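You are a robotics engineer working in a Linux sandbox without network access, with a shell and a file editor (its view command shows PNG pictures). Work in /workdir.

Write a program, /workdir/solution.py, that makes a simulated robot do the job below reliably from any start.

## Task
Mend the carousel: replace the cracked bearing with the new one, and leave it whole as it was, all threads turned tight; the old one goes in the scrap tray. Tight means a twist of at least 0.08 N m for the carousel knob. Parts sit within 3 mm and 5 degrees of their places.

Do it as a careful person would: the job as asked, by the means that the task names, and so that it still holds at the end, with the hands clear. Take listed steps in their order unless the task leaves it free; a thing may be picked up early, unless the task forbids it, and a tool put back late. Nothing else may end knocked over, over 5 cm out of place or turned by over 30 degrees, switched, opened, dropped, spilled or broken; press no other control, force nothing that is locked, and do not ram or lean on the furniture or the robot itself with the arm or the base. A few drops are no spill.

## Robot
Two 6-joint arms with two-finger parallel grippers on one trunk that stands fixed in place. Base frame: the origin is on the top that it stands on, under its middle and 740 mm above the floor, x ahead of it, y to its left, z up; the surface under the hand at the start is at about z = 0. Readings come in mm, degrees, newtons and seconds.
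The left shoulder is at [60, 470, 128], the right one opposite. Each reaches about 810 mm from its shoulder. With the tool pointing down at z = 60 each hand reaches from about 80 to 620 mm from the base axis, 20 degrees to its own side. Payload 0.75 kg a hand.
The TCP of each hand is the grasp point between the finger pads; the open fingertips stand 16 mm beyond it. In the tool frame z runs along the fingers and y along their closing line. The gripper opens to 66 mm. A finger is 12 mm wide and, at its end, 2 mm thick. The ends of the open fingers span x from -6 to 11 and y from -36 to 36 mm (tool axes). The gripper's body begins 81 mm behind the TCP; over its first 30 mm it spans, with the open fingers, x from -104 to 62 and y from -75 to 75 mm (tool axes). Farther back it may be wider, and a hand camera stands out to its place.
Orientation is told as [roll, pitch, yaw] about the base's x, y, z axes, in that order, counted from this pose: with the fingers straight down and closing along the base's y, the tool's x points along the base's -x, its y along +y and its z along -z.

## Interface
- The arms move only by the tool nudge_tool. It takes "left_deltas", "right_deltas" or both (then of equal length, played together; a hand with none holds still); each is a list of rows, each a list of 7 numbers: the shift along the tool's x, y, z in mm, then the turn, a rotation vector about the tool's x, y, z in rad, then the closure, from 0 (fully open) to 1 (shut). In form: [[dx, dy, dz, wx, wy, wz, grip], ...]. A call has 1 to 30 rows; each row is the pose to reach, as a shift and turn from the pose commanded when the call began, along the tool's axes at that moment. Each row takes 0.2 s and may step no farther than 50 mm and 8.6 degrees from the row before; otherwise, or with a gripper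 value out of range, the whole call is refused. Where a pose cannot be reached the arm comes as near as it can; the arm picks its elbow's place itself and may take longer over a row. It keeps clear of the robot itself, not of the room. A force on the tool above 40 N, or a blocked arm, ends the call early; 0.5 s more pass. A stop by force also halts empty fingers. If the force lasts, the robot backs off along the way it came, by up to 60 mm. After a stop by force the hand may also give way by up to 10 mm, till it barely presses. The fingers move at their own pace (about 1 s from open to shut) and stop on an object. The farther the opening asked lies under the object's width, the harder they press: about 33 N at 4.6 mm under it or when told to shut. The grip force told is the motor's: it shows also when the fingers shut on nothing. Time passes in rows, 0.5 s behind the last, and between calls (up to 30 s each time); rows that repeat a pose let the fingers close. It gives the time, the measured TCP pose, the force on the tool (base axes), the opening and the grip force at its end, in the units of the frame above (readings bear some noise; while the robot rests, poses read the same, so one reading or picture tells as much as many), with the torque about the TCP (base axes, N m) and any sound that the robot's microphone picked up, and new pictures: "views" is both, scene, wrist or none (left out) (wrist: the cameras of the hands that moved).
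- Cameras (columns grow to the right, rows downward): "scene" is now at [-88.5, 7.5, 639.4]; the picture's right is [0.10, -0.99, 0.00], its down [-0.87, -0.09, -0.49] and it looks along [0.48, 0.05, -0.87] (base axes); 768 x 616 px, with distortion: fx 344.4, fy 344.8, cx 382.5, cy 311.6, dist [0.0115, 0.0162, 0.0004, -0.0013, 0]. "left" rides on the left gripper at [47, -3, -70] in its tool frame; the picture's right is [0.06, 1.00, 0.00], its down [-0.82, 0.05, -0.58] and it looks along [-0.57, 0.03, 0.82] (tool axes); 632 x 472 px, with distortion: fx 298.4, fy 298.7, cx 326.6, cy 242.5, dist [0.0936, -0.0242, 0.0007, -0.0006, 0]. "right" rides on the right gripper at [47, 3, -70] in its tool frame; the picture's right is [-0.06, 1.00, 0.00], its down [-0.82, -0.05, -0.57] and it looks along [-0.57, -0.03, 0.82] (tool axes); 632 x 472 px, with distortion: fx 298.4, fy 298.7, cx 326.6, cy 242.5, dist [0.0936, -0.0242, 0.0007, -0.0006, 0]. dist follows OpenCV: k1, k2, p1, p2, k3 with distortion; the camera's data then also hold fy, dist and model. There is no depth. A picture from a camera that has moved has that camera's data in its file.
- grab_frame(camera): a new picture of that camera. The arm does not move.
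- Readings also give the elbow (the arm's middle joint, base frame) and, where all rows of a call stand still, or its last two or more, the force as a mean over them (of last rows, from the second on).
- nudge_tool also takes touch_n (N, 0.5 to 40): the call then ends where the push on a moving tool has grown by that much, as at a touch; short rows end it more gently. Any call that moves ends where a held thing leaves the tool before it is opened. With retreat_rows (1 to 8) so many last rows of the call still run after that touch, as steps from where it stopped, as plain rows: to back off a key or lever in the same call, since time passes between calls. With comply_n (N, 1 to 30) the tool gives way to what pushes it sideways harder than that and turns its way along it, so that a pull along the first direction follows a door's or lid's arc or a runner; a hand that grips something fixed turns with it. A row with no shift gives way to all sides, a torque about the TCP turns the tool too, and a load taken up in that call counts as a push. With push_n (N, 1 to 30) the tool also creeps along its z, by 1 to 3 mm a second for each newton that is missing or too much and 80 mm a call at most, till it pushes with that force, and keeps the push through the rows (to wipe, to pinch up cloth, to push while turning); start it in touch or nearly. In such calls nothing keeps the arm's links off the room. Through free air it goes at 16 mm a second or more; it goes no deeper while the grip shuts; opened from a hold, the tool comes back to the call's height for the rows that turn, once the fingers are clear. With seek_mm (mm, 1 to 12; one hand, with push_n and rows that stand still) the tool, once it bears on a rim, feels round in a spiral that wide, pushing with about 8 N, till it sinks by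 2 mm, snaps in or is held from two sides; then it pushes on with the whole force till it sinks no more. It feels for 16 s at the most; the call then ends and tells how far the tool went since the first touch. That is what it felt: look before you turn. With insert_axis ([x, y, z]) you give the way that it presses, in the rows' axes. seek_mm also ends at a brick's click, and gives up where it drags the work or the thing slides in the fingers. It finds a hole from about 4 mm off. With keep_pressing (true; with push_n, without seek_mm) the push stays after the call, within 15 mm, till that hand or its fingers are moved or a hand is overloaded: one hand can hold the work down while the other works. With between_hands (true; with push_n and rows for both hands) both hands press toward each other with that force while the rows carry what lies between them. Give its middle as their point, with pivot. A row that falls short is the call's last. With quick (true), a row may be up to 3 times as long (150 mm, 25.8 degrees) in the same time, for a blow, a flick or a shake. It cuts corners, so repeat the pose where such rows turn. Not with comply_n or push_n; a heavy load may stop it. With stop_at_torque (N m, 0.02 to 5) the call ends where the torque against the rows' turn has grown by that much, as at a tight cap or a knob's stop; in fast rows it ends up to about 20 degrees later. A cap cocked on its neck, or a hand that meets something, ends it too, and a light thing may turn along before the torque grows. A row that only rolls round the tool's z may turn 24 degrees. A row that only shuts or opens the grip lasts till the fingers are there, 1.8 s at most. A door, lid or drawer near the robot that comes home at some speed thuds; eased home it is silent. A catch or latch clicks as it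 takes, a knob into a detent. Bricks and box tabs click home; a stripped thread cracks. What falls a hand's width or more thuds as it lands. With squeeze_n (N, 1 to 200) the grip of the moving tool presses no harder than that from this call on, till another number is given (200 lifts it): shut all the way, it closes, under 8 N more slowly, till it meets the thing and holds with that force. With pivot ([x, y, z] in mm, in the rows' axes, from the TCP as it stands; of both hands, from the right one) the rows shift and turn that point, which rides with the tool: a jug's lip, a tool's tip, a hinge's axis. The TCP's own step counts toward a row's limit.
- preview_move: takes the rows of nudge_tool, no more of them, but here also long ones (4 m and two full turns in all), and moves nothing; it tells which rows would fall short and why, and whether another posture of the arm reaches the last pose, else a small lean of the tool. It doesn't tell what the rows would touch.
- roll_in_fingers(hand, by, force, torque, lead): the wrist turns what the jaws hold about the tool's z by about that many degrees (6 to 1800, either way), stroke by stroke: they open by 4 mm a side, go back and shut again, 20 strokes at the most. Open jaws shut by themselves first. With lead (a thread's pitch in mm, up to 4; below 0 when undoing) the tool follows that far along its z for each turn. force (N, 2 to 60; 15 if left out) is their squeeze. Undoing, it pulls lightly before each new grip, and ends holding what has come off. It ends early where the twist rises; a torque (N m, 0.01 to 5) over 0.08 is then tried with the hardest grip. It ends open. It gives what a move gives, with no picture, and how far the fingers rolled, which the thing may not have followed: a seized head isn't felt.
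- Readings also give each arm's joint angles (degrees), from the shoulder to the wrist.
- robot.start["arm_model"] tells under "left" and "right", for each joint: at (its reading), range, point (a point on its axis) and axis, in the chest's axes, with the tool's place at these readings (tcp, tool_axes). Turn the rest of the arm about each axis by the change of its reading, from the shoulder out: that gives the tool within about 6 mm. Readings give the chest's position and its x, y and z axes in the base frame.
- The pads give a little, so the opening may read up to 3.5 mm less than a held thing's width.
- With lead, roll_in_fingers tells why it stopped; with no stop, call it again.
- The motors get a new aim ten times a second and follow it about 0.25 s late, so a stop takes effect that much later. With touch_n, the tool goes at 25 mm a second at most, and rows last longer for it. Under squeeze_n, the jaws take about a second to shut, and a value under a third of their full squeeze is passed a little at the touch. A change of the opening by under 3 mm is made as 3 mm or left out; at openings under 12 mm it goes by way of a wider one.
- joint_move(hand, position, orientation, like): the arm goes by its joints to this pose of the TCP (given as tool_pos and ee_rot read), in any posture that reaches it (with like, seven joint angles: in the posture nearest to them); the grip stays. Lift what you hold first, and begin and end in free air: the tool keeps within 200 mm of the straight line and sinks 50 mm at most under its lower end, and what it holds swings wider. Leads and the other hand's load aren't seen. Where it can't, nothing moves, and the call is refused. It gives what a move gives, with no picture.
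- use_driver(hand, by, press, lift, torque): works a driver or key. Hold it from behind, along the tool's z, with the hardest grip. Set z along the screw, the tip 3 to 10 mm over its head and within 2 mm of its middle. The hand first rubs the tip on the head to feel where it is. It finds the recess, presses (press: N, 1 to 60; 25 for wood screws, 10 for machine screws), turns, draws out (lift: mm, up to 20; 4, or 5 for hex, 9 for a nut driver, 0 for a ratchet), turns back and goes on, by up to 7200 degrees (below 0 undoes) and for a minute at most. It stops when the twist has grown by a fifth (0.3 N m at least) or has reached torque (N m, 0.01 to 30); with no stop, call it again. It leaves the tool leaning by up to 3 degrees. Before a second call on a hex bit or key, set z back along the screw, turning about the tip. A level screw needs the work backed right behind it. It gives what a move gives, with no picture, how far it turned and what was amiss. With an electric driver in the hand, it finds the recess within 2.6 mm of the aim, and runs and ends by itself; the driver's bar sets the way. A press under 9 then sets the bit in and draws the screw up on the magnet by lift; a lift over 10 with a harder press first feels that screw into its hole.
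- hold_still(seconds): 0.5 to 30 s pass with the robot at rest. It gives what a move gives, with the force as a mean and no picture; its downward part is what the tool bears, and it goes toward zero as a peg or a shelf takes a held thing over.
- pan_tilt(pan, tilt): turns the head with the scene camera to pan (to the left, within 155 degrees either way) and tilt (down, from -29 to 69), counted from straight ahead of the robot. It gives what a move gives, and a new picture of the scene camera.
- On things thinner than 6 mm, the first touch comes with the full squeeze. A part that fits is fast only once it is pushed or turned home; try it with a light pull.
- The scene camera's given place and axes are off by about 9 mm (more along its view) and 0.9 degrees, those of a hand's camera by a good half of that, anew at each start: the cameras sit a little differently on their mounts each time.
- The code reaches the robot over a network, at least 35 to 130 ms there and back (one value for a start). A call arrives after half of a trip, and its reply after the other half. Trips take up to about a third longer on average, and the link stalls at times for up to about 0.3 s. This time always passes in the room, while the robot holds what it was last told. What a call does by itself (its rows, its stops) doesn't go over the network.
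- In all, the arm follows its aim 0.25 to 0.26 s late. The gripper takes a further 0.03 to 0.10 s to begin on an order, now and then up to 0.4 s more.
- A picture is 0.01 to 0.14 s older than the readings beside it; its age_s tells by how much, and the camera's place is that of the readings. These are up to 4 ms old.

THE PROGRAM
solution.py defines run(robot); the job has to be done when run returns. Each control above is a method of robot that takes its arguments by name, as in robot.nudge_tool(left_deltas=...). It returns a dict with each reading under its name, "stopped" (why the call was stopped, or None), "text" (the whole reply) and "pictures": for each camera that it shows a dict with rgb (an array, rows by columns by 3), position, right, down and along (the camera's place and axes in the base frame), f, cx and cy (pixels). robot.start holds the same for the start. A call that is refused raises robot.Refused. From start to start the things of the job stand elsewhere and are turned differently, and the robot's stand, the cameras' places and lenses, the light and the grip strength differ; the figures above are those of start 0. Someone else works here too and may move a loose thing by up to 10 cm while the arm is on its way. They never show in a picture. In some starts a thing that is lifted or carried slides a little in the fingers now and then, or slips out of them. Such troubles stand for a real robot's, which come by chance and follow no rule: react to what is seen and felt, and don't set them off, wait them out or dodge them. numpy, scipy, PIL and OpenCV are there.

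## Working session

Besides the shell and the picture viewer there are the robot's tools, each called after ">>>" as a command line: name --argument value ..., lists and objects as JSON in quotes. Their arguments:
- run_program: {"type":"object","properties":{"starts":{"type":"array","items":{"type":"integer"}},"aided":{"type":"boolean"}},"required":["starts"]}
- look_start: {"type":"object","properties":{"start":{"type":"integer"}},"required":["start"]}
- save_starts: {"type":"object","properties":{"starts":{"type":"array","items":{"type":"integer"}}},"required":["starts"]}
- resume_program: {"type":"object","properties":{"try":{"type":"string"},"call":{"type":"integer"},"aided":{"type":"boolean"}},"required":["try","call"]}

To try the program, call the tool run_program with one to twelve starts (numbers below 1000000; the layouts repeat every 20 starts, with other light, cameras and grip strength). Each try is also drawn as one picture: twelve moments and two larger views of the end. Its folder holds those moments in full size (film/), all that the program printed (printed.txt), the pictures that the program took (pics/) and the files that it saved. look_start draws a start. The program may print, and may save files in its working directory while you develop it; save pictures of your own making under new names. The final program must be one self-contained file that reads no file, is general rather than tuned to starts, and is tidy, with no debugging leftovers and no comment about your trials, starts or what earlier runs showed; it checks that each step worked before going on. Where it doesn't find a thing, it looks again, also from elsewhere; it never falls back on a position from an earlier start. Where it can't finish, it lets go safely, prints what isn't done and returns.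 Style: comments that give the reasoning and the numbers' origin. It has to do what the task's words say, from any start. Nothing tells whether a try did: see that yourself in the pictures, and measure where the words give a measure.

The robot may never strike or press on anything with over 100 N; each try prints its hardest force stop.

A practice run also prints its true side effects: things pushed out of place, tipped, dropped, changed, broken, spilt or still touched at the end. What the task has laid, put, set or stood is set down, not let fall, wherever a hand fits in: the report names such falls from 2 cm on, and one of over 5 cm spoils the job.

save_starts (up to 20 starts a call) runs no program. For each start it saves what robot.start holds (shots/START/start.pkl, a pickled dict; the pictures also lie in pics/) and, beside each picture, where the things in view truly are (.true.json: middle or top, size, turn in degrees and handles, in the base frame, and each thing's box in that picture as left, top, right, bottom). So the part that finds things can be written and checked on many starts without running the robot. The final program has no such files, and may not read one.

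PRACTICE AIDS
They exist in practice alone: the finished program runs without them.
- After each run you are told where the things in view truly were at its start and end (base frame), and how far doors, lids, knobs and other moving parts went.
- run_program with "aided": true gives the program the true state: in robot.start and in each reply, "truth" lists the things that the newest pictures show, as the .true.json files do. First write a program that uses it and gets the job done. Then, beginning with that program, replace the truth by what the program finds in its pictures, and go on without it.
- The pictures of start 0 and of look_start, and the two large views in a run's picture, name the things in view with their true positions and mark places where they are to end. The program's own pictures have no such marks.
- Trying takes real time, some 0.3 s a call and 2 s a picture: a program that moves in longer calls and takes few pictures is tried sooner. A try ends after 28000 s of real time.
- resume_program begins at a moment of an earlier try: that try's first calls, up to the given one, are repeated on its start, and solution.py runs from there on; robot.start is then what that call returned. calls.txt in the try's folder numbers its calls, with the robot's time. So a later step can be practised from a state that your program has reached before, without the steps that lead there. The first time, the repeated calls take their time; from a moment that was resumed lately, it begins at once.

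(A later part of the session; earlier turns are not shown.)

```bash
cd /workdir && sed -n 330,760p final/f_job.py
```

```text
        arm.relax()
        arm.load = None
        arm.open_to(opening)
        arm.go(arm.inverse(arm.tool.raised(-45), arm.joints))

    def lift_off_spindle(self, arm):
        arm.go(arm.inverse(self.carousel.pose.raised(SPINDLE_TOP + 15), arm.aim, arm.load[1], spin=True), step=12, free=False)

    def pick_up(self, arm, part, stance, held):
        part.tries.append(arm.forward(stance).R)
        pose = self.reach_round(arm, part, 0, stance, held, part.width + SLACK)
        arm.load = part, self.grip(arm, part, pose)
        part.stands, part.side = False, None
        arm.go(arm.inverse(arm.tool + 20 * UP, arm.aim), step=12, free=False)
        self.check_hold(arm)
        part.tries.clear()

    def pull_off(self, part):
        arm, pose = part.arm, self.reach_spindle(part)
        held = self.unscrew(arm) if part is self.knob else self.grip(arm, part, pose)
        if part is self.old:
            self.break_loose(arm)
        arm.load = part, held
        del self.carousel.parts[part]
        self.lift_off_spindle(arm)
        self.check_hold(arm)

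    def touch_down(self, arm, ground, held, complaint):
        arm.settle(arm.inverse(ground.raised(8), arm.aim, held, spin=True), held, within=2)
        if arm.lower(ground, held, np.arange(4, -14, -2)) is None:
            raise Trouble(complaint)

    def hold_down(self, arm):
        """Presses the base onto the table with the open fingertips, near its middle, where it cannot tip.
        Leaning this far back, the hand leaves room for the other one."""
        tips = Pose([9.2, 0, 15.6], upright_in_tool(50))
        arm.open_to(FULL_OPENING)
        self.overview(arm, self.carousel)
        top = self.carousel.pose.raised(25) + -35 * heading(arm.bearing_of(self.carousel.pose.p))
        self.travel(arm, arm.solve(top.raised(15), tips, spin=True))
        self.touch_down(arm, top, tips, "the fingers did not meet the base")
        arm.exert(arm.joints, -25 * UP)

    def break_loose(self, arm):
        """Pulls harder and harder until the held part gives, then no more."""
        joints, z = arm.joints, arm.tool.p[2]
        for force in range(4, 35, 2):
            arm.exert(joints, force * UP)
            if arm.tool.p[2] - z > 5:
                return arm.relax()
        raise Trouble("the cracked bearing does not come loose")

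    def set_down(self, arm, place=None, tilts=TILTS, slack=SLACK):
        """Sets the held part down, as nearly upright as these tilts of the fingers allow; without a place, on a free spot."""
        def sole():
            R = upright_in_tool(np.clip(tilt_for(arm.load[1]), *tilts))
            return Pose(arm.load[1].p - part.shape.depth(R[:, 2] @ arm.load[1].R) * R[:, 2], R)

        part = arm.load[0]
        ground = Pose(self.free_spot(arm, part, tilt_for(sole())) if place is None else place)
        stance, _ = self.stance(arm, ground.p, sole(), part.width + slack, part)
        if stance is None:
            raise Trouble(f"the place for the {part.name} is out of the {arm.hand} arm's reach")
        self.travel(arm, arm.inverse(ground.raised(35), stance, sole(), spin=True))
        self.check_hold(arm, insist=False)
        self.touch_down(arm, ground, sole(), f"the {part.name} did not meet the ground")
        middle = (arm.tool @ arm.load[1]).raised(part.shape.height / 2).p
        part.side = np.arctan2(-arm.tool.R[0, 1], arm.tool.R[1, 1])
        self.let_go(arm, part.width + slack)
        arm.open_to(FULL_OPENING)
        place = level(middle) + ground.p * UP
        fit = self.recognise(arm, part, place)
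        # From here, a part that lies would be seen end on, and so could be taken to lie the other way round.
        part.pose, part.stands = fit.pose, fit.quality > 0.55 and fit.pose.leaning() < 12
        if not (part.stands or self.shows_at(part, place)):
            raise Trouble(f"the {part.name} is not where it was set down")

    def lay_aside(self, part):
        self.use(part.arm)
        self.pull_off(part)
        self.set_down(part.arm, self.spots.pop(part, None))

    def scrap(self, arm):
        """Lays the old bearing on the tray's floor, with the fingers nearly upright so that the hand clears the rim."""
        self.overview(arm, self.tray)
        self.set_down(arm, level(self.tray.pose.p) + TRAY.wall * UP, tilts=(0, 25), slack=9)
        if not self.in_tray(self.old):
            raise Trouble("the cracked bearing is not in the tray")

    def fetch(self, part):
        """Takes a part in whatever way it lies, and sets it on a free spot, righted as far as the hand can tilt."""
        pose, options = part.pose, []
        waist = pose.raised(part.waist if pose.leaning() > 30 else part.grip).p
        waist[2] = max(waist[2], pose.p[2] - part.shape.depth(pose.R[2]) + 10)  # the fingertips reach 8 mm farther down
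        for arm in self.arms:
            # The jaws close across the part's axis.
            across = np.arctan2(pose.axis[1], pose.axis[0]) + np.array([0, np.pi])
            for bearing in across if 30 < pose.leaning() < 150 else arm.bearing_of(waist) + np.radians(np.arange(-90, 91, 22.5)):
                for tilt in (-35, -20, 0, 25, 45):
                    R = turn(bearing * UP) @ upright_in_tool(tilt).T
                    tool = Pose(waist - R @ PADS, R)
                    needed = tilt_for(tool.inverse() @ pose)
                    cost = 0.4 * abs(needed - np.clip(needed, *TILTS)) + 3 * norm(heading(bearing) - heading(arm.bearing_of(waist)))
                    cost += 5 * (arm is not part.arm) + 10 * sum(norm(R - failed) < 0.2 for failed in part.tries)
                    options.append((arm, tool, cost))
        arm, stance, _ = self.roomiest(options, part.width + SLACK, part)
        if stance is None:
            raise Trouble(f"the {part.name} is out of reach")
        self.pick_up(self.use(arm), part, stance, arm.forward(stance).inverse() @ pose)
        needed = tilt_for(arm.load[1])
        if abs(needed - np.clip(needed, *TILTS)) < 16:
            return self.set_down(arm)
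        tilt = np.clip(needed - 90 * np.sign(needed), *TILTS)  # set down aslant it would tumble away, so it goes on its side
        self.set_down(arm, self.free_spot(arm, part, *TILTS), tilts=(tilt, tilt))

    def make_handy(self, part):
        """Returns the joints with which a part's arm takes it; if it has fallen over or stands awkwardly, moves it first.
        Taken from the side that it was set down from, it goes back on the spindle turned as it was."""
        for _ in range(4):
            stance, room = self.stance(part.arm, part.pose.p, part.held, part.width + SLACK, part, part.side)
            if part.pose.leaning() < 12 and room > 3.5 and len(part.tries) < 3:
                return stance
            self.fetch(part)
        raise Trouble(f"the {part.name} cannot be stood up")

    # The spindle.

    def sway_in(self, arm):
        """A part that has caught on a chamfer slides in when it is pushed sideways, with less than the 4 N that
        would move the base. Returns whether it sank."""
        aim, joints, z, out = arm.aim, arm.joints, arm.tool.p[2], heading(arm.bearing_of(arm.tool.p))
        side = np.cross(UP, out)
        for push in [strength * (way - 3 * UP) for strength in (1.4, 2.6) for way in (side, -side, -out, out)]:
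            arm.exert(joints, push)
            if arm.tool.p[2] < z - 1.8:
                break
        arm.go(aim, step=8, free=False)
        return arm.tool.p[2] < z - 1.5

    def aims(self):
        """The spindle's axis as it was seen, twice; then a millimetre to each side, in case it was seen amiss."""
        return [self.carousel.pose + shift for shift in (0 * X, 0 * X, X, -X, Y, -Y)]

    def slide_down(self, arm, axis, seat, margin):
        """Lowers the held part over the spindle: in short steps over the stud and the shoulder under it (at 148 mm),
        and again near the seat. Returns whether it came to rest on the axis, no more than margin above the seat."""
        held = self.check_hold(arm)
        arm.settle(arm.inverse(axis.raised(SPINDLE_TOP + 4), arm.aim, held, spin=True), held, within=0.8)
        heights = np.r_[np.arange(SPINDLE_TOP, 140, -2.5), np.arange(138, seat, -7)]
        heights = iter(np.r_[heights[heights > seat + 3], seat + np.arange(2, -13, -2)])
        while (foot := arm.lower(axis, held, heights)) is not None:
            if foot < seat + margin or not self.sway_in(arm) or norm(axis.into((arm.tool @ held).p)[:2]) > 6:
                return foot < seat + margin
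        return False

    def slide_on(self, arm, part):
        for axis in self.aims():
            if self.slide_down(arm, axis, part.seat, 4 if part is self.new else 2):
                return
            self.lift_off_spindle(arm)
        raise Trouble(f"the {part.name} does not go onto the spindle")

    def press_home(self, arm):
        """The bearing is a tight fit."""
        arm.exert(arm.joints, -26 * UP)
        self.pressed = True

    def put_on(self, part):
        stance = self.make_handy(part)
        arm = self.use(part.arm)
        # The spindle is looked at first, from where the hand will be: a held dish or disc would hide it.
        self.overview(arm, self.carousel)
        self.over_spindle(arm, part.held)
        self.sight(arm, self.carousel, spread_of([1.5, 1.5, 1], 0.4))
        self.pick_up(arm, part, stance, part.held)
        self.over_spindle(arm, arm.load[1])
        if part is self.knob:
            return self.start_thread(arm)
        self.slide_on(arm, part)
        if part is self.new:
            self.press_home(arm)
        self.let_go(arm)
        if not self.shows_on_spindle(part, part.seat):
            raise Trouble(f"the {part.name} is not on its seat")

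    # The knob's thread.

    def comes_off(self, arm):
        """Pulls on the held knob with less than the 12 N that the base weighs, and no harder than it takes to be sure."""
        joints, z = arm.joints, arm.tool.p[2]
        for force in (3.5, 6, 8.5):
            arm.exert(joints, force * UP)
            rise = arm.tool.p[2] - z
            if not 0.5 < rise < 3.5:
                break
        if 0.5 < rise < 3.5:
            arm.exert(joints, -2 * UP)
        arm.relax()
        return rise >= 3.5

    def regrip(self, arm, roll, squeeze):
        """Takes the knob anew at this roll, centred by the camera: off centre, a stroke would walk the base about."""
        arm.open_to(50)
        arm.roll_to(roll)
        if not self.shows_on_spindle(self.knob, self.carousel.parts[self.knob]):
            raise Trouble("the knob is not on the spindle")
        pose = self.carousel.pose.raised(self.carousel.parts[self.knob])
        arm.settle(arm.inverse(pose, arm.aim, self.knob.held, spin=True), self.knob.held, within=0.7)
        held = self.grip(arm, self.knob, pose, squeeze)
        arm.relax()
        return held

    def unscrew(self, arm):
        """Returns the knob's pose in the tool once it is off its thread. That takes some seven turns."""
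        for _ in range(14):
            held = self.regrip(arm, STROKE, 30)
            arm.roll_to(-STROKE)
            if self.comes_off(arm):
                return held
        raise Trouble("the knob does not come off")

    def start_thread(self, arm):
        """Turns the held knob onto the stud, and keeps hold of it until it stays on against a pull."""
        for axis in self.aims():
            arm.roll_to(-STROKE)
            self.slide_down(arm, axis, THREAD_START, 2.5)  # if it rests a little high, the turn may still bring it in
            if arm.roll_to(STROKE, pace=11, stop_at_torque=0.1):  # binding so soon, it is cocked
                arm.roll_to(-STROKE)
            arm.relax()
            if not self.comes_off(arm):
                self.carousel.parts[self.knob] = THREAD_START - 1
                return self.let_go(arm)
            self.lift_off_spindle(arm)
        raise Trouble("the knob's thread does not catch")

    def tighten(self, arm):
        """Turns the knob down, and then on by single degrees, each of which adds at most 0.17 N m, until the twist is
        well over the 0.08 N m asked. The light grip slips at 0.2 to 0.5 N m, which spares the thread."""
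        self.reach_spindle(self.knob)
        friction, squeeze = [], 22
        for _ in range(14):
            self.regrip(arm, -STROKE, squeeze)
            if not arm.roll_to(STROKE, pace=7, stop_at_torque=0.1):
                friction.append(arm.twist)
                continue
            if self.carousel.parts[self.knob] > self.knob.seat + 2.5:  # a stroke takes it down by 0.8 mm
                self.lay_aside(self.knob)
                raise Trouble("the knob was cocked on its thread")
            twists = [0]
            while len(twists) < 18 and twists[-1] < 0.22:
                arm.roll_to(arm.roll + 1)
                twists.append(arm.twist - np.median(friction or 0.06))
            if twists[-1] >= 0.22 or np.median(twists[-5:]) > 0.12:
                self.tight = True
                return self.let_go(arm)
            squeeze += 4
        raise Trouble("the knob does not get tight")

    # The whole.

    def clear_hands(self):
        """Brings both hands to rest, empty, from wherever a step has left them."""
        for arm in sorted(self.arms, key=self.holds):
            if arm.aim is not None:
                if self.holds(arm):
                    self.put_back(arm)
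                elif arm.tool.p[2] < TRAVEL_HEIGHT - 10:
                    self.let_go(arm, arm.opening + 12)
                self.rest(arm)
            arm.load = None
            arm.anchor(self.resting(arm))
            arm.open_to(FULL_OPENING)

    def put_back(self, arm):
        foot = self.carousel.pose.into((arm.tool @ arm.load[1]).p)
        arm.relax()
        if norm(foot[:2]) < 10 and foot[2] < SPINDLE_TOP + 10:
            self.lift_off_spindle(arm)
        self.set_down(arm)

    def mend(self):
        """Goes on from whatever is done already."""
        parts = self.carousel.parts
        while self.old in parts and len(parts) > 1:
            self.lay_aside(list(parts)[-1])
        if self.old in parts:
            self.hold_down(self.use(self.holder))
            self.pull_off(self.old)
            self.let_go(self.holder)
            self.scrap(self.use(self.old.arm))
        elif not self.in_tray(self.old):
            stance = self.make_handy(self.old)
            self.pick_up(self.use(self.old.arm), self.old, stance, self.old.held)
            self.scrap(self.old.arm)
        if self.new in parts and not self.pressed:
            self.grip(self.use(self.new.arm), self.new, self.reach_spindle(self.new))
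            self.press_home(self.new.arm)
            self.let_go(self.new.arm)
        for part in self.parts[1 + len(parts):]:
            self.put_on(part)
        if not self.tight:
            self.tighten(self.use(self.knob.arm))

    def inspect(self):
        """A last look at the knob, which is down only if everything under it is, and into the tray."""
        self.hover(self.use(self.knob.arm), self.carousel)
        if not self.shows_on_spindle(self.knob, self.knob.seat) or self.carousel.parts[self.knob] > self.knob.seat + 2:
            self.tight = False
            raise Trouble("the knob is not down")
        arm = self.use(self.old.arm)
        self.overview(arm, self.tray)
        self.sight(arm, self.old, spread_of([6, 6, 1.5], 0.5))
        if not self.in_tray(self.old):
            raise Trouble("the cracked bearing is not in the tray")
        self.rest(arm)

    def undone(self):
        steps = ["the cracked bearing is not in the scrap tray"] * (not self.in_tray(self.old))
        steps += [f"the {part.name} is not on the carousel" for part in self.parts[1:] if part not in self.carousel.parts]
        return steps + ["the knob is not turned tight on the mended carousel"] * (not self.tight)


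def run(robot):
    job, troubles = Job(robot), []
    while len(troubles) < 40 and max(map(troubles.count, troubles), default=0) < 5:
        try:
            job.clear_hands()
            if not job.calibrated:
                job.calibrate()
            job.take_stock()
            job.mend()
            job.inspect()
            print("The carousel is mended, and the cracked bearing is in the scrap tray.")
            return
        except (Trouble, robot.Refused) as trouble:
            print(f"Trouble: {trouble}.")
            troubles.append(str(trouble))
    for _ in range(3):
        try:
            job.clear_hands()
            break
        except (Trouble, robot.Refused) as trouble:
            print(f"Trouble: {trouble}.")
    print("Not done: " + "; ".join(job.undone() or ["the last check of the work"]) + ".")
```

```bash
cd /workdir && cat final/d_arm.py
```

```text
# ---------------------------------------------------------------- an arm

class Trouble(Exception):
    """A step did not work."""


class FellShort(Trouble):
    """The robot found no joints for a row."""


TCP = Pose([0, 0, 0])
JOINTS = [0, 1, 3, 4, 5, 6]  # the readings list seven joints; the third is not fitted to these arms
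FULL_OPENING = 66.0
FINGERTIP = np.array([3.9, 0, 15.6])
STIFFNESS = 1000 * np.array([43, 230, 240, 10, 100, 10])  # N mm per radian, from the joints' lag under a load
ARM_LENGTH = 600.0  # from the shoulder to the wrist's bend, with the elbow not quite straight


def box(*spans):
    """Points that fill a box; each span is (from, to, count)."""
    return np.stack(np.meshgrid(*[np.linspace(*span) for span in spans]), -1).reshape(-1, 3)


# Points of the hand in the tool's frame: along the edges of one finger, from its inner face;
# and in the camera, the gripper's body, its overhang and the wrist.
FINGER = np.linspace([(9.2, 0, 15.6)] * 2 + [(-1.4, 0, 15.6)] * 2,
                     [(23, 27, -48), (23, 27, -65), (-16, 27, -65), (-16, 0, -65)], 13).reshape(-1, 3)
BODY = np.vstack([box((30, 70, 4), (-21, 21, 4), (-58, -77, 2)), box((-30, 62, 7), (-75, 75, 11), (-81, -111, 2)),
                  box((-104, -45, 5), (-25, 25, 4), (-81, -111, 2)), box((-40, 40, 4), (-40, 40, 4), (-135, -235, 5))])


def fingers(opening):
    return [(FINGER + Y * opening / 2) * [1, side, 1] for side in (-1, 1)]


class Arm:
    """Moves an arm in true coordinates.

    The true joints differ from the read ones by offsets, which are learnt from the hand's camera. The read
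    joints trail the command by their sag and, in the way that they last moved, by their friction (play);
    both are learnt from the readings and added to the command.
    """

    def __init__(self, robot, hand):
        self.robot, self.hand = robot, hand
        model = robot.start["arm_model"][hand]
        chest = Pose(robot.start["chest position"], nearest_rotation(robot.start["chest axes"]).T)
        self.at, self.range = np.radians(model["at"])[JOINTS], np.radians(model["range"])[JOINTS]
        self.pivots = chest.out_of(np.array(model["point"])[JOINTS])
        self.axes = unit(np.array(model["axis"])[JOINTS]) @ chest.R.T
        self.home = chest @ Pose(model["tcp"], nearest_rotation(model["tool_axes"]).T)
        self.shoulder, self.roll_sense = self.pivots[1], np.sign(self.axes[5] @ self.home.axis)
        self.offsets = np.zeros(6)
        self.lag = np.radians([[0, -0.8, -0.65, 0, -0.2, 0], [0.3, 0.5, 0.45, 0.2, 0.15, 0.3]]).T  # sag, play
        self.lag_spread = np.array([np.diag(np.radians([sag, 0.1]) ** 2) for sag in (0.05, 0.3, 0.3, 0.05, 0.3, 0.05)])
        self.way, self.closure, self.load = np.zeros(6), 0.0, None
        self.aim, self.sent = None, None  # the true joints last aimed at, and the command that was sent for them
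        self.take(robot.start)
        self.told_mount = self.forward(self.read).inverse() @ View(robot.start["pictures"][hand]).camera
        self.mount = self.first_mount = self.told_mount

    # Kinematics.

    def chain(self, joints):
        """The tool's pose at these joints, and each joint's axis and pivot."""
        frame, axes, pivots = TCP, [], []
        for axis, pivot, angle in zip(self.axes, self.pivots, joints - self.at):
            axes.append(frame.R @ axis)
            pivots.append(frame.out_of(pivot))
            R = turn(axis * angle)
            frame = frame @ Pose(pivot - R @ pivot, R)
        return frame @ self.home, np.array(axes), np.array(pivots)

    def forward(self, joints):
        return self.chain(joints)[0]

    def inverse(self, target, near, held=TCP, spin=False):
        """The joints that bring a frame held in the tool to the target; with spin, turned any way about its axis.

        The two rolling joints of the wrist stay as near as they can to where they are asked, which settles
        the spin and keeps them calm where they line up.
        """
        joints, stay = near.copy(), np.diag([0, 0, 0, 4, 0, 4])
        for _ in range(40):
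            tool, axes, pivots = self.chain(joints)
            pose = tool @ held
            miss = pose.way_to_axis(target) if spin else pose.way_to(target)
            turning = axes - spin * np.outer(axes @ pose.axis, pose.axis)
            J = np.vstack([np.cross(axes, pose.p - pivots).T, 200 * turning.T, stay])  # a radian counts as 200 mm
            step = np.linalg.solve(J.T @ J + np.eye(6), J.T @ np.r_[miss[:3], 200 * miss[3:], stay @ (near - joints)])
            joints += step / max(1, abs(step).max() / 0.3)
            if abs(step).max() < 1e-5:
                break
        return joints

    def bearing_of(self, point):
        return np.arctan2(*(point - self.shoulder)[1::-1])

    def facing(self, point, tilt, roll=0.0):
        """A tool pose in the arm's own plane: fingers down, then raised outward by tilt, the camera underneath."""
        return Pose(point, turn(self.bearing_of(point) * UP) @ upright_in_tool(tilt).T @ turn(np.radians(roll) * UP))

    def drawn_in(self, tool):
        """This pose of the tool, brought nearer to the shoulder as far as the arm's length demands."""
        wrist = tool.out_of(self.home.into(self.pivots[4])) - self.shoulder
        return tool + min(np.sqrt(ARM_LENGTH ** 2 - wrist[2] ** 2) - norm(level(wrist)), 0) * unit(level(wrist))

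    def lifted(self, joints, height):
        """Joints that have the TCP at this height above where these have it, and the tool turned alike if the wrist allows."""
        tool = self.forward(joints)
        high = self.inverse(self.drawn_in(Pose(level(tool.p) + height * UP, tool.R)), joints)
        eased = np.r_[high[:4], min(high[4], self.range[4, 1] - np.radians(12)), high[5]]
        return self.inverse(Pose(self.forward(high).p, self.forward(eased).R), high)

    def solve(self, target, held=TCP, spin=False):
        """True joints for a pose, the elbow up; None if it is out of reach."""
        swing = self.at[0] + self.axes[0, 2] * (self.bearing_of(target.p) - self.bearing_of(self.pivots[4]))
        closing = (target @ held.inverse()).R[:, 1] @ self.facing(target.p, 0).R
        roll = 0 if spin else np.arctan2(-closing[0], closing[1])
        joints = self.inverse(target, np.r_[swing, np.radians([0, 70, 0, 70]), roll * self.roll_sense], held, spin)
        miss = (self.forward(joints) @ held).way_to_axis(target)
        inside = abs(joints - self.offsets - self.range.mean(1)) < np.diff(self.range).ravel() / 2 - np.radians(3)
        return joints if norm(miss[:3]) < 0.3 and norm(miss[3:]) < 0.005 and inside.all() else None

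    # Readings.

    @property
    def joints(self):
        return self.read + self.offsets

    @property
    def tool(self):
        return self.forward(self.joints)

    @property
    def roll(self):
        return np.degrees(self.aim[5]) * self.roll_sense

    def take(self, reply):
        """Keeps a reply's readings. The tool's pose is told more finely than the joints, so it refines them."""
        told = Pose(reply[self.hand + "_tool_pos"],
                    Rotation.from_euler("xyz", reply[self.hand + "_ee_rot"], degrees=True).as_matrix() @ TOOL_DOWN)
        self.read = self.inverse(told, np.radians(reply[self.hand + "_joint angles"])[JOINTS])
        self.opening = reply[self.hand + "_gripper_width"]
        self.twist = -told.axis @ reply[self.hand + "_ft_torque"]
        return reply

    # Motion.

    def anchor(self, joints):
        """Goes to these joints by an absolute command, so that the command is known from then on."""
        sent, like = joints - self.offsets + self.lag[:, 0], np.zeros(7)
        command, like[JOINTS] = self.forward(sent), np.degrees(sent)
        angles = Rotation.from_matrix(command.R @ TOOL_DOWN).as_euler("xyz", degrees=True)
        self.take(self.robot.joint_move(hand=self.hand, position=command.p.tolist(), orientation=angles.tolist(),
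                                        like=like.tolist()))
        self.aim, self.sent = joints.copy(), sent

    def send(self, rows, **options):
        """Plays rows. A call that ends early leaves the command where the hand is."""
        rows = [[*map(float, row), self.closure] for row in rows]
        reply = self.take(self.robot.nudge_tool(**{self.hand + "_deltas": rows}, **options))
        if reply["stopped"] or "out of reach" in reply["text"]:
            self.aim, self.sent, self.way = self.joints, self.read.copy(), np.zeros(6)
            if not reply["stopped"]:
                raise FellShort(f"the {self.hand} arm fell short of a pose")
            if "stop_at_torque" not in options:
                raise Trouble(f"the {self.hand} arm was stopped: {reply['stopped']}")
        return reply

    def play(self, commands):
        """Commands these joints, one after the other, with rows between where a step is too long for one."""
        rows = [self.sent]
        for command in commands:
            step = self.forward(rows[-1]).way_to(self.forward(command))
            count = int(max(norm(step[:3]) / 42, np.degrees(norm(step[3:])) / 7.5)) + 1
            rows += list(np.linspace(rows[-1], command, count + 1)[1:])
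        for first in range(1, len(rows), 30):
            start = self.forward(self.sent).inverse()
            self.send([TCP.way_to(start @ self.forward(row)) for row in rows[first:first + 30]])
            self.sent = rows[first:first + 30][-1]

    def go(self, end, step=35.0, free=True):
        """Moves to these true joints, by about step mm a row; free: through free air."""
        if end is None:
            raise Trouble(f"a pose is out of the {self.hand} arm's reach")
        try:
            self.follow(self.path(self.joints if free else self.aim, end, step), free)
        except FellShort:  # that may happen to a row in which the rolling joints line up exactly
            self.follow(self.path(self.joints, end, step), free)

    def path(self, start, end, step):
        """Straight in height and reach, on an arc about the shoulder."""
        rest = np.array([0, 1, 1, 1, 1, 1])
        whole = self.forward(start).way_to(self.forward(end))
        turning = np.degrees(max(norm(whole[3:]), abs(end - start)[[0, 3, 5]].max()))
        count = int(np.ceil(1.6 * max(norm(whole[:3]) / step, turning / 6, 0.1)))
        a, b = self.forward(start * rest).p, self.forward(end * rest).p
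        path = [start]
        for t in np.sin(np.arange(1, count + 1) / count * np.pi / 2) ** 2:  # easing in and out
            joints = start + t * (end - start)
            path.append(joints - joints * rest + self.inverse(Pose(a + t * (b - a), self.forward(joints * rest).R), joints * rest))
        return path

    def follow(self, path, free):
        """Commands a path of true joints with sag and play added; in free air, learns from where it ends."""
        aims, mark = [], path[0]
        for joints in path[1:]:
            moving = abs(joints - mark) > np.radians(0.05)
            self.way = np.where(moving, np.sign(joints - mark), self.way)
            mark = np.where(moving, joints, mark)
            aims.append(joints - self.offsets + self.lag[:, 0] + self.lag[:, 1] * self.way)
        self.aim = path[-1].copy()
        self.play(aims + aims[-1:])
        travel = np.ptp(path, axis=0)
        self.lag_spread[[1, 2, 4], 0, 0] += (0.015 * travel[1:3].sum()) ** 2  # the sag changes with the posture
        self.lag_spread[:, 0, 0] += np.radians(0.02) ** 2
        telling = free & (travel > np.radians(0.7))
        telling[[3, 5]] &= abs(self.read[4]) > np.radians(25)  # lined up, the rolling joints stand in for each other
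        for j in np.flatnonzero(telling):
            h, spread = np.array([1, self.way[j]]), self.lag_spread[j]
            gain = spread @ h / (h @ spread @ h + np.radians(0.12) ** 2)  # a joint lands within 0.12 degrees
            self.lag[j] += gain * np.clip(aims[-1][j] - self.read[j] - h @ self.lag[j], -0.015, 0.015)
            spread -= np.outer(gain, h @ spread)

    def settle(self, end, held=TCP, within=0.6):
        """Goes to these joints precisely. The joints stick in small steps, so each further try takes a run-up."""
        self.go(end)
        for attempt in range(6):
            miss = (self.tool @ held).way_to_axis(self.forward(end) @ held)
            if norm(miss[:3] * [1, 1, 0.4]) < within * (1 + 0.15 * attempt) and norm(miss[3:]) < np.radians(0.8):
                break
            back = self.inverse(self.forward(end) + 9 * UP, end) - end
            back[0] = np.radians(0.9) * (-self.way[0] or 1)
            self.follow([self.joints] + [end + back * t for t in (1, 1, 0.65, 0.35, 0.15, 0.05, 0)], True)

    def lower(self, ground, held, heights):
        """Lowers a held thing through these heights over a pose until something holds it up. Returns the height
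        at which it was held up, or None.

        The force reading is too rough for that; but a hand that is held up falls behind its aim, and
        3.5 mm (some 4 N) within three steps is more than sticking joints explain.
        """
        behind = [(self.tool.p - self.forward(self.aim).p)[2]]
        for height in heights:
            self.go(self.inverse(ground.raised(height), self.aim, held, spin=True), step=8, free=False)
            behind.append(ground.into((self.tool @ held).p)[2] - height)
            if behind[-1] > min(behind[-4:]) + 3.5:
                return height + behind[-1]
        return None

    def exert(self, joints, force):
        """Pushes with this force while held at these joints. A command straight into the work would also
        push sideways, about as hard; so each joint is wound up by just its share of the force."""
        tool, axes, pivots = self.chain(joints)
        self.go(joints + np.cross(axes, tool.out_of(FINGERTIP) - pivots) @ force / STIFFNESS, step=10, free=False)

    def relax(self):
        """Commands the place where the hand is, so that it neither presses nor creeps."""
        end = self.read + self.lag[:, 0]
        count = int(norm(self.forward(self.sent).p - self.forward(end).p) / 15) + 1
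        self.aim, self.way = self.joints, np.zeros(6)
        self.play(np.linspace(self.sent, end, count + 1)[1:])

    def roll_to(self, roll, pace=22, **options):
        """Turns the last joint alone, by pace degrees a row. Returns whether the call was stopped before its end."""
        degrees = roll - self.roll
        count = int(abs(degrees) / pace) + 1
        for rows in np.array_split(np.arange(count), (count + 29) // 30):
            angles = np.radians(degrees) / count * np.arange(1, len(rows) + 1)
            if self.send([[0, 0, 0, 0, 0, angle] for angle in angles], **options)["stopped"]:
                return True
            change = np.r_[np.zeros(5), angles[-1] * self.roll_sense]
            self.aim, self.sent = self.aim + change, self.sent + change
        return False

    def open_to(self, opening, **options):
        self.closure = float(np.clip(1 - opening / FULL_OPENING, 0, 1))
        self.send([np.zeros(6)], **options)

    # The hand's camera.

    def look(self):
        view = View(self.send([np.zeros(6)], views="wrist")["pictures"][self.hand])
        view.camera = self.tool @ self.mount
        for finger in fingers(self.opening):
            view.free[view.covered_by(self.tool.out_of(finger), 3)] = 0
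        return view

    def find_fingertips(self):
        """The camera sits some mm off its told place: the fingertips in its picture tell where."""
        view = View(self.robot.grab_frame(camera=self.hand)["pictures"][self.hand])
        view.camera = self.told_mount
        fit = best_fit(view, [(fingertips(FULL_OPENING), 0)], TCP, spread_of([5, 5, 7], 0.5), good=0.9)
        self.first_mount = self.mount = fit.pose.inverse() @ self.told_mount
        return fit.quality > 0.85

    # What Calibration needs: how far the joints and the camera's shift and turn are likely to be off.
    likely_errors = np.r_[np.radians([0.6, 0.5, 0.6, 2.5, 2, 3]), 0.3, 0.3, 0.3, np.radians([0.5, 0.5, 0.5])]

    def mount_with(self, errors):
        return Pose(FINGERTIP).moved(errors[6:]) @ Pose(-FINGERTIP) @ self.first_mount

    def camera_with(self, errors, read):
        return self.forward(read + errors[:6]) @ self.mount_with(errors)

    def adopt(self, errors):
        self.offsets, self.mount = errors[:6], self.mount_with(errors)


class Head:
    """The scene camera."""

    likely_errors = np.r_[6, 6, 8, np.radians([0.6, 0.6, 0.6])]

    def __init__(self, robot):
        self.robot, self.errors, self.read = robot, np.zeros(6), None

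    def look(self, pan=0, tilt=62):
        view = View(self.robot.pan_tilt(pan=pan, tilt=tilt)["pictures"]["scene"])
        self.read = view.camera
        view.camera = self.camera_with(self.errors, self.read)
        return view

    def camera_with(self, errors, read):
        return read @ TCP.moved(errors)

    def adopt(self, errors):
        self.errors = errors


class Calibration:
    """The carousel stands upright on the table and shows much outline: sightings of it, while it is still
    untouched, tell the errors of both arms and of the head, and bring all three into one frame."""

    def __init__(self, eyes, guess):
        self.eyes, self.guess, self.sightings = eyes, level(guess.p), []

    def add(self, eye, view, fit):
        """Returns the carousel's pose as all sightings so far give it."""
        both = np.kron(np.eye(2), view.camera.R)
        spread = np.linalg.inv(fit.weight + np.linalg.inv(spread_of(50, 20))) + spread_of(0.4, 0.15)
        root = np.linalg.cholesky(np.linalg.inv(both.T @ spread @ both)).T
        self.sightings.append((self.eyes.index(eye), eye.read, view.camera.inverse() @ fit.pose, root))
        scales = [e.likely_errors for e in self.eyes] + [np.array([50, 50])]

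        def unpack(x):
            *errors, shift = np.split(x * np.concatenate(scales), np.cumsum([len(s) for s in scales[:-1]]))
            return errors, Pose(self.guess + np.r_[shift, 0])

        def misses(x):
            errors, carousel = unpack(x)
            return np.concatenate([x] + [
                root @ seen.way_to_axis(self.eyes[i].camera_with(errors[i], read).inverse() @ carousel)
                for i, read, seen, root in self.sightings])

        self.result = least_squares(misses, np.zeros(sum(map(len, scales))))
        if self.result.cost > 10 * len(self.sightings):  # chance gives 2.5 for the five measures of each
            raise Trouble("the sightings of the carousel do not agree")
        errors, carousel = unpack(self.result.x)
        for e, found in zip(self.eyes, errors):
            e.adopt(found)
        return carousel
```

```bash
cd /workdir && cat final/e_table.py final/a_geometry.py
```

```text
# ---------------------------------------------------------------- the table as a whole

CELL = 5.0
GRID = np.stack(np.meshgrid(np.arange(-100, 720, CELL), np.arange(-750, 750, CELL), [0.0], indexing="ij"), -1)[:, :, 0]


def read_map(values, points):
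    return map_coordinates(values, (points - GRID[0, 0])[:, :2].T / CELL, order=1, mode="nearest")


class Survey:
    """The table in a picture from high above it.

    tints: redness, blueness and brightness, as logarithms against the table's own colour, which cancels the light.
    """

    def __init__(self, view):
        self.view, self.pixels = view, view.project(GRID)
        light = np.log(view.light + 0.004)
        shown = view.sample(view.free, self.pixels) > 0
        before_robot = np.argsort(np.linalg.norm((GRID[shown] - 230 * X) * [2, 1, 0], axis=1))[:7000]
        red, green, blue = np.moveaxis(light - np.median(view.sample(light, self.pixels)[shown][before_robot], 0), -1, 0)
        self.tints = np.dstack([red - green, blue - green, green])

    def clearance(self, known=()):
        """For each cell of the grid, how far it is from any thing but the known ones; below zero within one."""
        smooth = cv2.GaussianBlur(self.tints, (0, 0), 1.5)
        # Sun and shade tint the table a little, and softly; things do so strongly, or have sharp edges.
        change = cv2.morphologyEx(smooth, cv2.MORPH_GRADIENT, np.ones((5, 5)))
        bare = (abs(smooth) < [0.25, 0.35, 1.6]).all(2) & (change < [0.12, 0.14, 0.4]).all(2) & (self.view.free > 0)
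        bare = cv2.morphologyEx(self.on_grid(bare), cv2.MORPH_OPEN, np.ones((7, 7)))
        labels = cv2.connectedComponents(bare)[1]
        sizes = np.bincount(labels.ravel(), bare.ravel())
        table = np.uint8(sizes[labels] > 0.3 * sizes.max())  # smaller areas are the blank panels of the leaflet
        for shape, pose in (body for thing in known for body in thing.bodies()):
            outline = pose.out_of(shape.contour(pose.into(self.view.camera.p), 5)[:, :3])
            table |= self.on_grid(self.view.covered_by(np.vstack([outline, level(outline)]), 13))
        return CELL * (cv2.distanceTransform(table, cv2.DIST_L2, 5) - cv2.distanceTransform(1 - table, cv2.DIST_L2, 5))

    def on_grid(self, mask):
        return np.pad(self.view.sample(np.uint8(mask), self.pixels, cv2.INTER_NEAREST)[1:-1, 1:-1], 1)

    def unlike(self, thing):
        """For each pixel, by how many times the usual scatter its colour differs from this thing's."""
        return np.linalg.norm((self.tints - thing.colour) / ([0.12, 0.13, 0.45] + 0.2 * abs(thing.colour)), axis=2)

    def patches(self, thing, height):
        """Places where a patch of this thing's colour and size shows at this height, each with a score, the best first."""
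        likeness = np.exp(-0.5 * self.unlike(thing) ** 2).astype(np.float32) * self.view.free
        above = self.view.sample(cv2.GaussianBlur(likeness, (0, 0), 1), self.view.project(GRID + height * UP))
        size = 0.6 * thing.shape.radius / CELL
        score = cv2.GaussianBlur(above, (0, 0), size) - cv2.GaussianBlur(above, (0, 0), 2.5 * size)
        peaks = (score == cv2.dilate(score, np.ones((9, 9)))) & (score > 0.03)
        return sorted(zip(score[peaks], GRID[peaks]), key=lambda peak: -peak[0])

    def find(self, thing):
        """The fit of the carousel or the tray at a patch of its colour or else near its last place; or None."""
        yaws = np.arange(0, np.pi, np.pi / 12) if thing.shape is TRAY else [0]
        patches = self.patches(thing, min(0.7 * thing.shape.height, 55))  # a carousel's colour is that of its dish
        guesses = [(place, 17) for _, place in patches[:6]] + ([(level(thing.pose.p), 45)] if thing.pose else [])
        for place, doubt in guesses:
            spread = spread_of([doubt, doubt, 6], [1, 1, 8])
            fits = [best_fit(self.view, thing.stack(), Pose(place, turn(yaw * UP)), spread, good=0.45) for yaw in yaws]
            fit = max(fits, key=lambda fit: fit.score)
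            if fit.quality > 0.45:
                return fit
        return None

    def places(self, part, carousel, known):
        """The likeliest places for a part: on the table, in or on a thing that stands there, or on the carousel."""
        clearance, rise, found = self.clearance(known), 0.6 * part.shape.height, []
        around = (part.shape.radius + 30) * np.array([heading(azimuth) for azimuth in np.arange(24) * np.pi / 12])
        for score, place in self.patches(part, rise):
            within = [thing for thing in known if norm(level(place - thing.pose.p)) < thing.shape.radius]
            in_the_open = np.mean(read_map(clearance, place + around) > 0)  # unlike a drawing, or a bit of the robot
            if in_the_open > 0.3 and all(thing.shape in (TRAY, DISH, DISC) for thing in within):
                found.append((score / 3, place + 4 * UP) if within else (score * in_the_open ** 2, place))
        for radius, height in carousel.floors():
            found += [(score / 3, place + height * UP) for score, place in self.patches(part, height + rise)
                      if part.shape.radius < norm(level(place - carousel.pose.p)) < radius]
        return [place for _, place in sorted(found, key=lambda patch: -patch[0])[:3]]


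def unlike_in_fit(fit, part):
    """By how many times the usual scatter the colour within a fitted outline differs from this part's."""
    within = fit.view.covered_by(fit.outline()[0], 1) & (fit.view.free > 0)
    return np.median(Survey(fit.view).unlike(part)[within])
import cv2
import numpy as np
from scipy.ndimage import map_coordinates
from scipy.optimize import least_squares
from scipy.spatial.transform import Rotation

# ---------------------------------------------------------------- geometry

X, Y, UP = np.eye(3)
TOOL_DOWN = np.diag([-1.0, 1.0, -1.0])  # the tool's axes at roll = pitch = yaw = 0


def norm(v):
    return float(np.linalg.norm(v))


def unit(v):
    return v / np.maximum(np.linalg.norm(v, axis=-1, keepdims=True), 1e-12)


def turn(rotvec):
    return cv2.Rodrigues(np.asarray(rotvec, float))[0]


def turn_onto(a, b):
    """The smallest turn that takes direction a to direction b."""
    w = np.cross(a, b)
    return turn(unit(w) * np.arctan2(norm(w), a @ b))


def level(v):
    return v * [1, 1, 0]


def heading(azimuth):
    return np.array([np.cos(azimuth), np.sin(azimuth), 0.0])


def upright_in_tool(tilt):
    """The axes, in the tool's frame, of what stands upright while the fingers point down and tilt degrees outward."""
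    return TOOL_DOWN @ turn(np.radians(tilt) * Y)


def tilt_for(held):
    """The tilt of the fingers at which what has this pose in the tool stands upright."""
    return np.degrees(np.arctan2(-held.axis[0], -held.axis[2]))


def nearest_rotation(M):
    u, _, vt = np.linalg.svd(np.asarray(M, float))
    return u @ vt


class Pose:
    """A place p and axes R (as columns). A part's pose is its foot, with its axis as the third."""

    def __init__(self, p, R=np.eye(3)):
        self.p, self.R = np.array(p, float), np.array(R, float)
        self.axis = self.R[:, 2]

    def __matmul__(self, other):
        return Pose(self.out_of(other.p), self.R @ other.R)

    def __add__(self, shift):
        return Pose(self.p + shift, self.R)

    def out_of(self, points):
        return self.p + points @ self.R.T

    def into(self, points):
        return (points - self.p) @ self.R

    def inverse(self):
        return Pose(-self.p @ self.R, self.R.T)

    def leaning(self):
        return np.degrees(np.arccos(np.clip(self.axis[2], -1, 1)))

    def raised(self, height):
        return self + height * self.axis

    def moved(self, change):
        return Pose(self.p + change[:3], turn(change[3:]) @ self.R)

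    def way_to(self, other):
        """The shift and the turn that lead to the other pose."""
        return np.r_[other.p - self.p, Rotation.from_matrix(other.R @ self.R.T).as_rotvec()]

    def way_to_axis(self, other):
        """The same for a round part, whose turn about its own axis does not matter."""
        return self.way_to(Pose(other.p, turn_onto(self.axis, other.axis) @ self.R))


def spread_of(shift, tilt, axes=np.eye(3)):
    """The covariance of a pose that is off by shift (mm) along and tilt (degrees) about these axes."""
    both = np.kron(np.eye(2), axes)
    return both @ np.diag(np.r_[np.ones(3) * shift, np.ones(3) * np.radians(tilt)] ** 2) @ both.T
```

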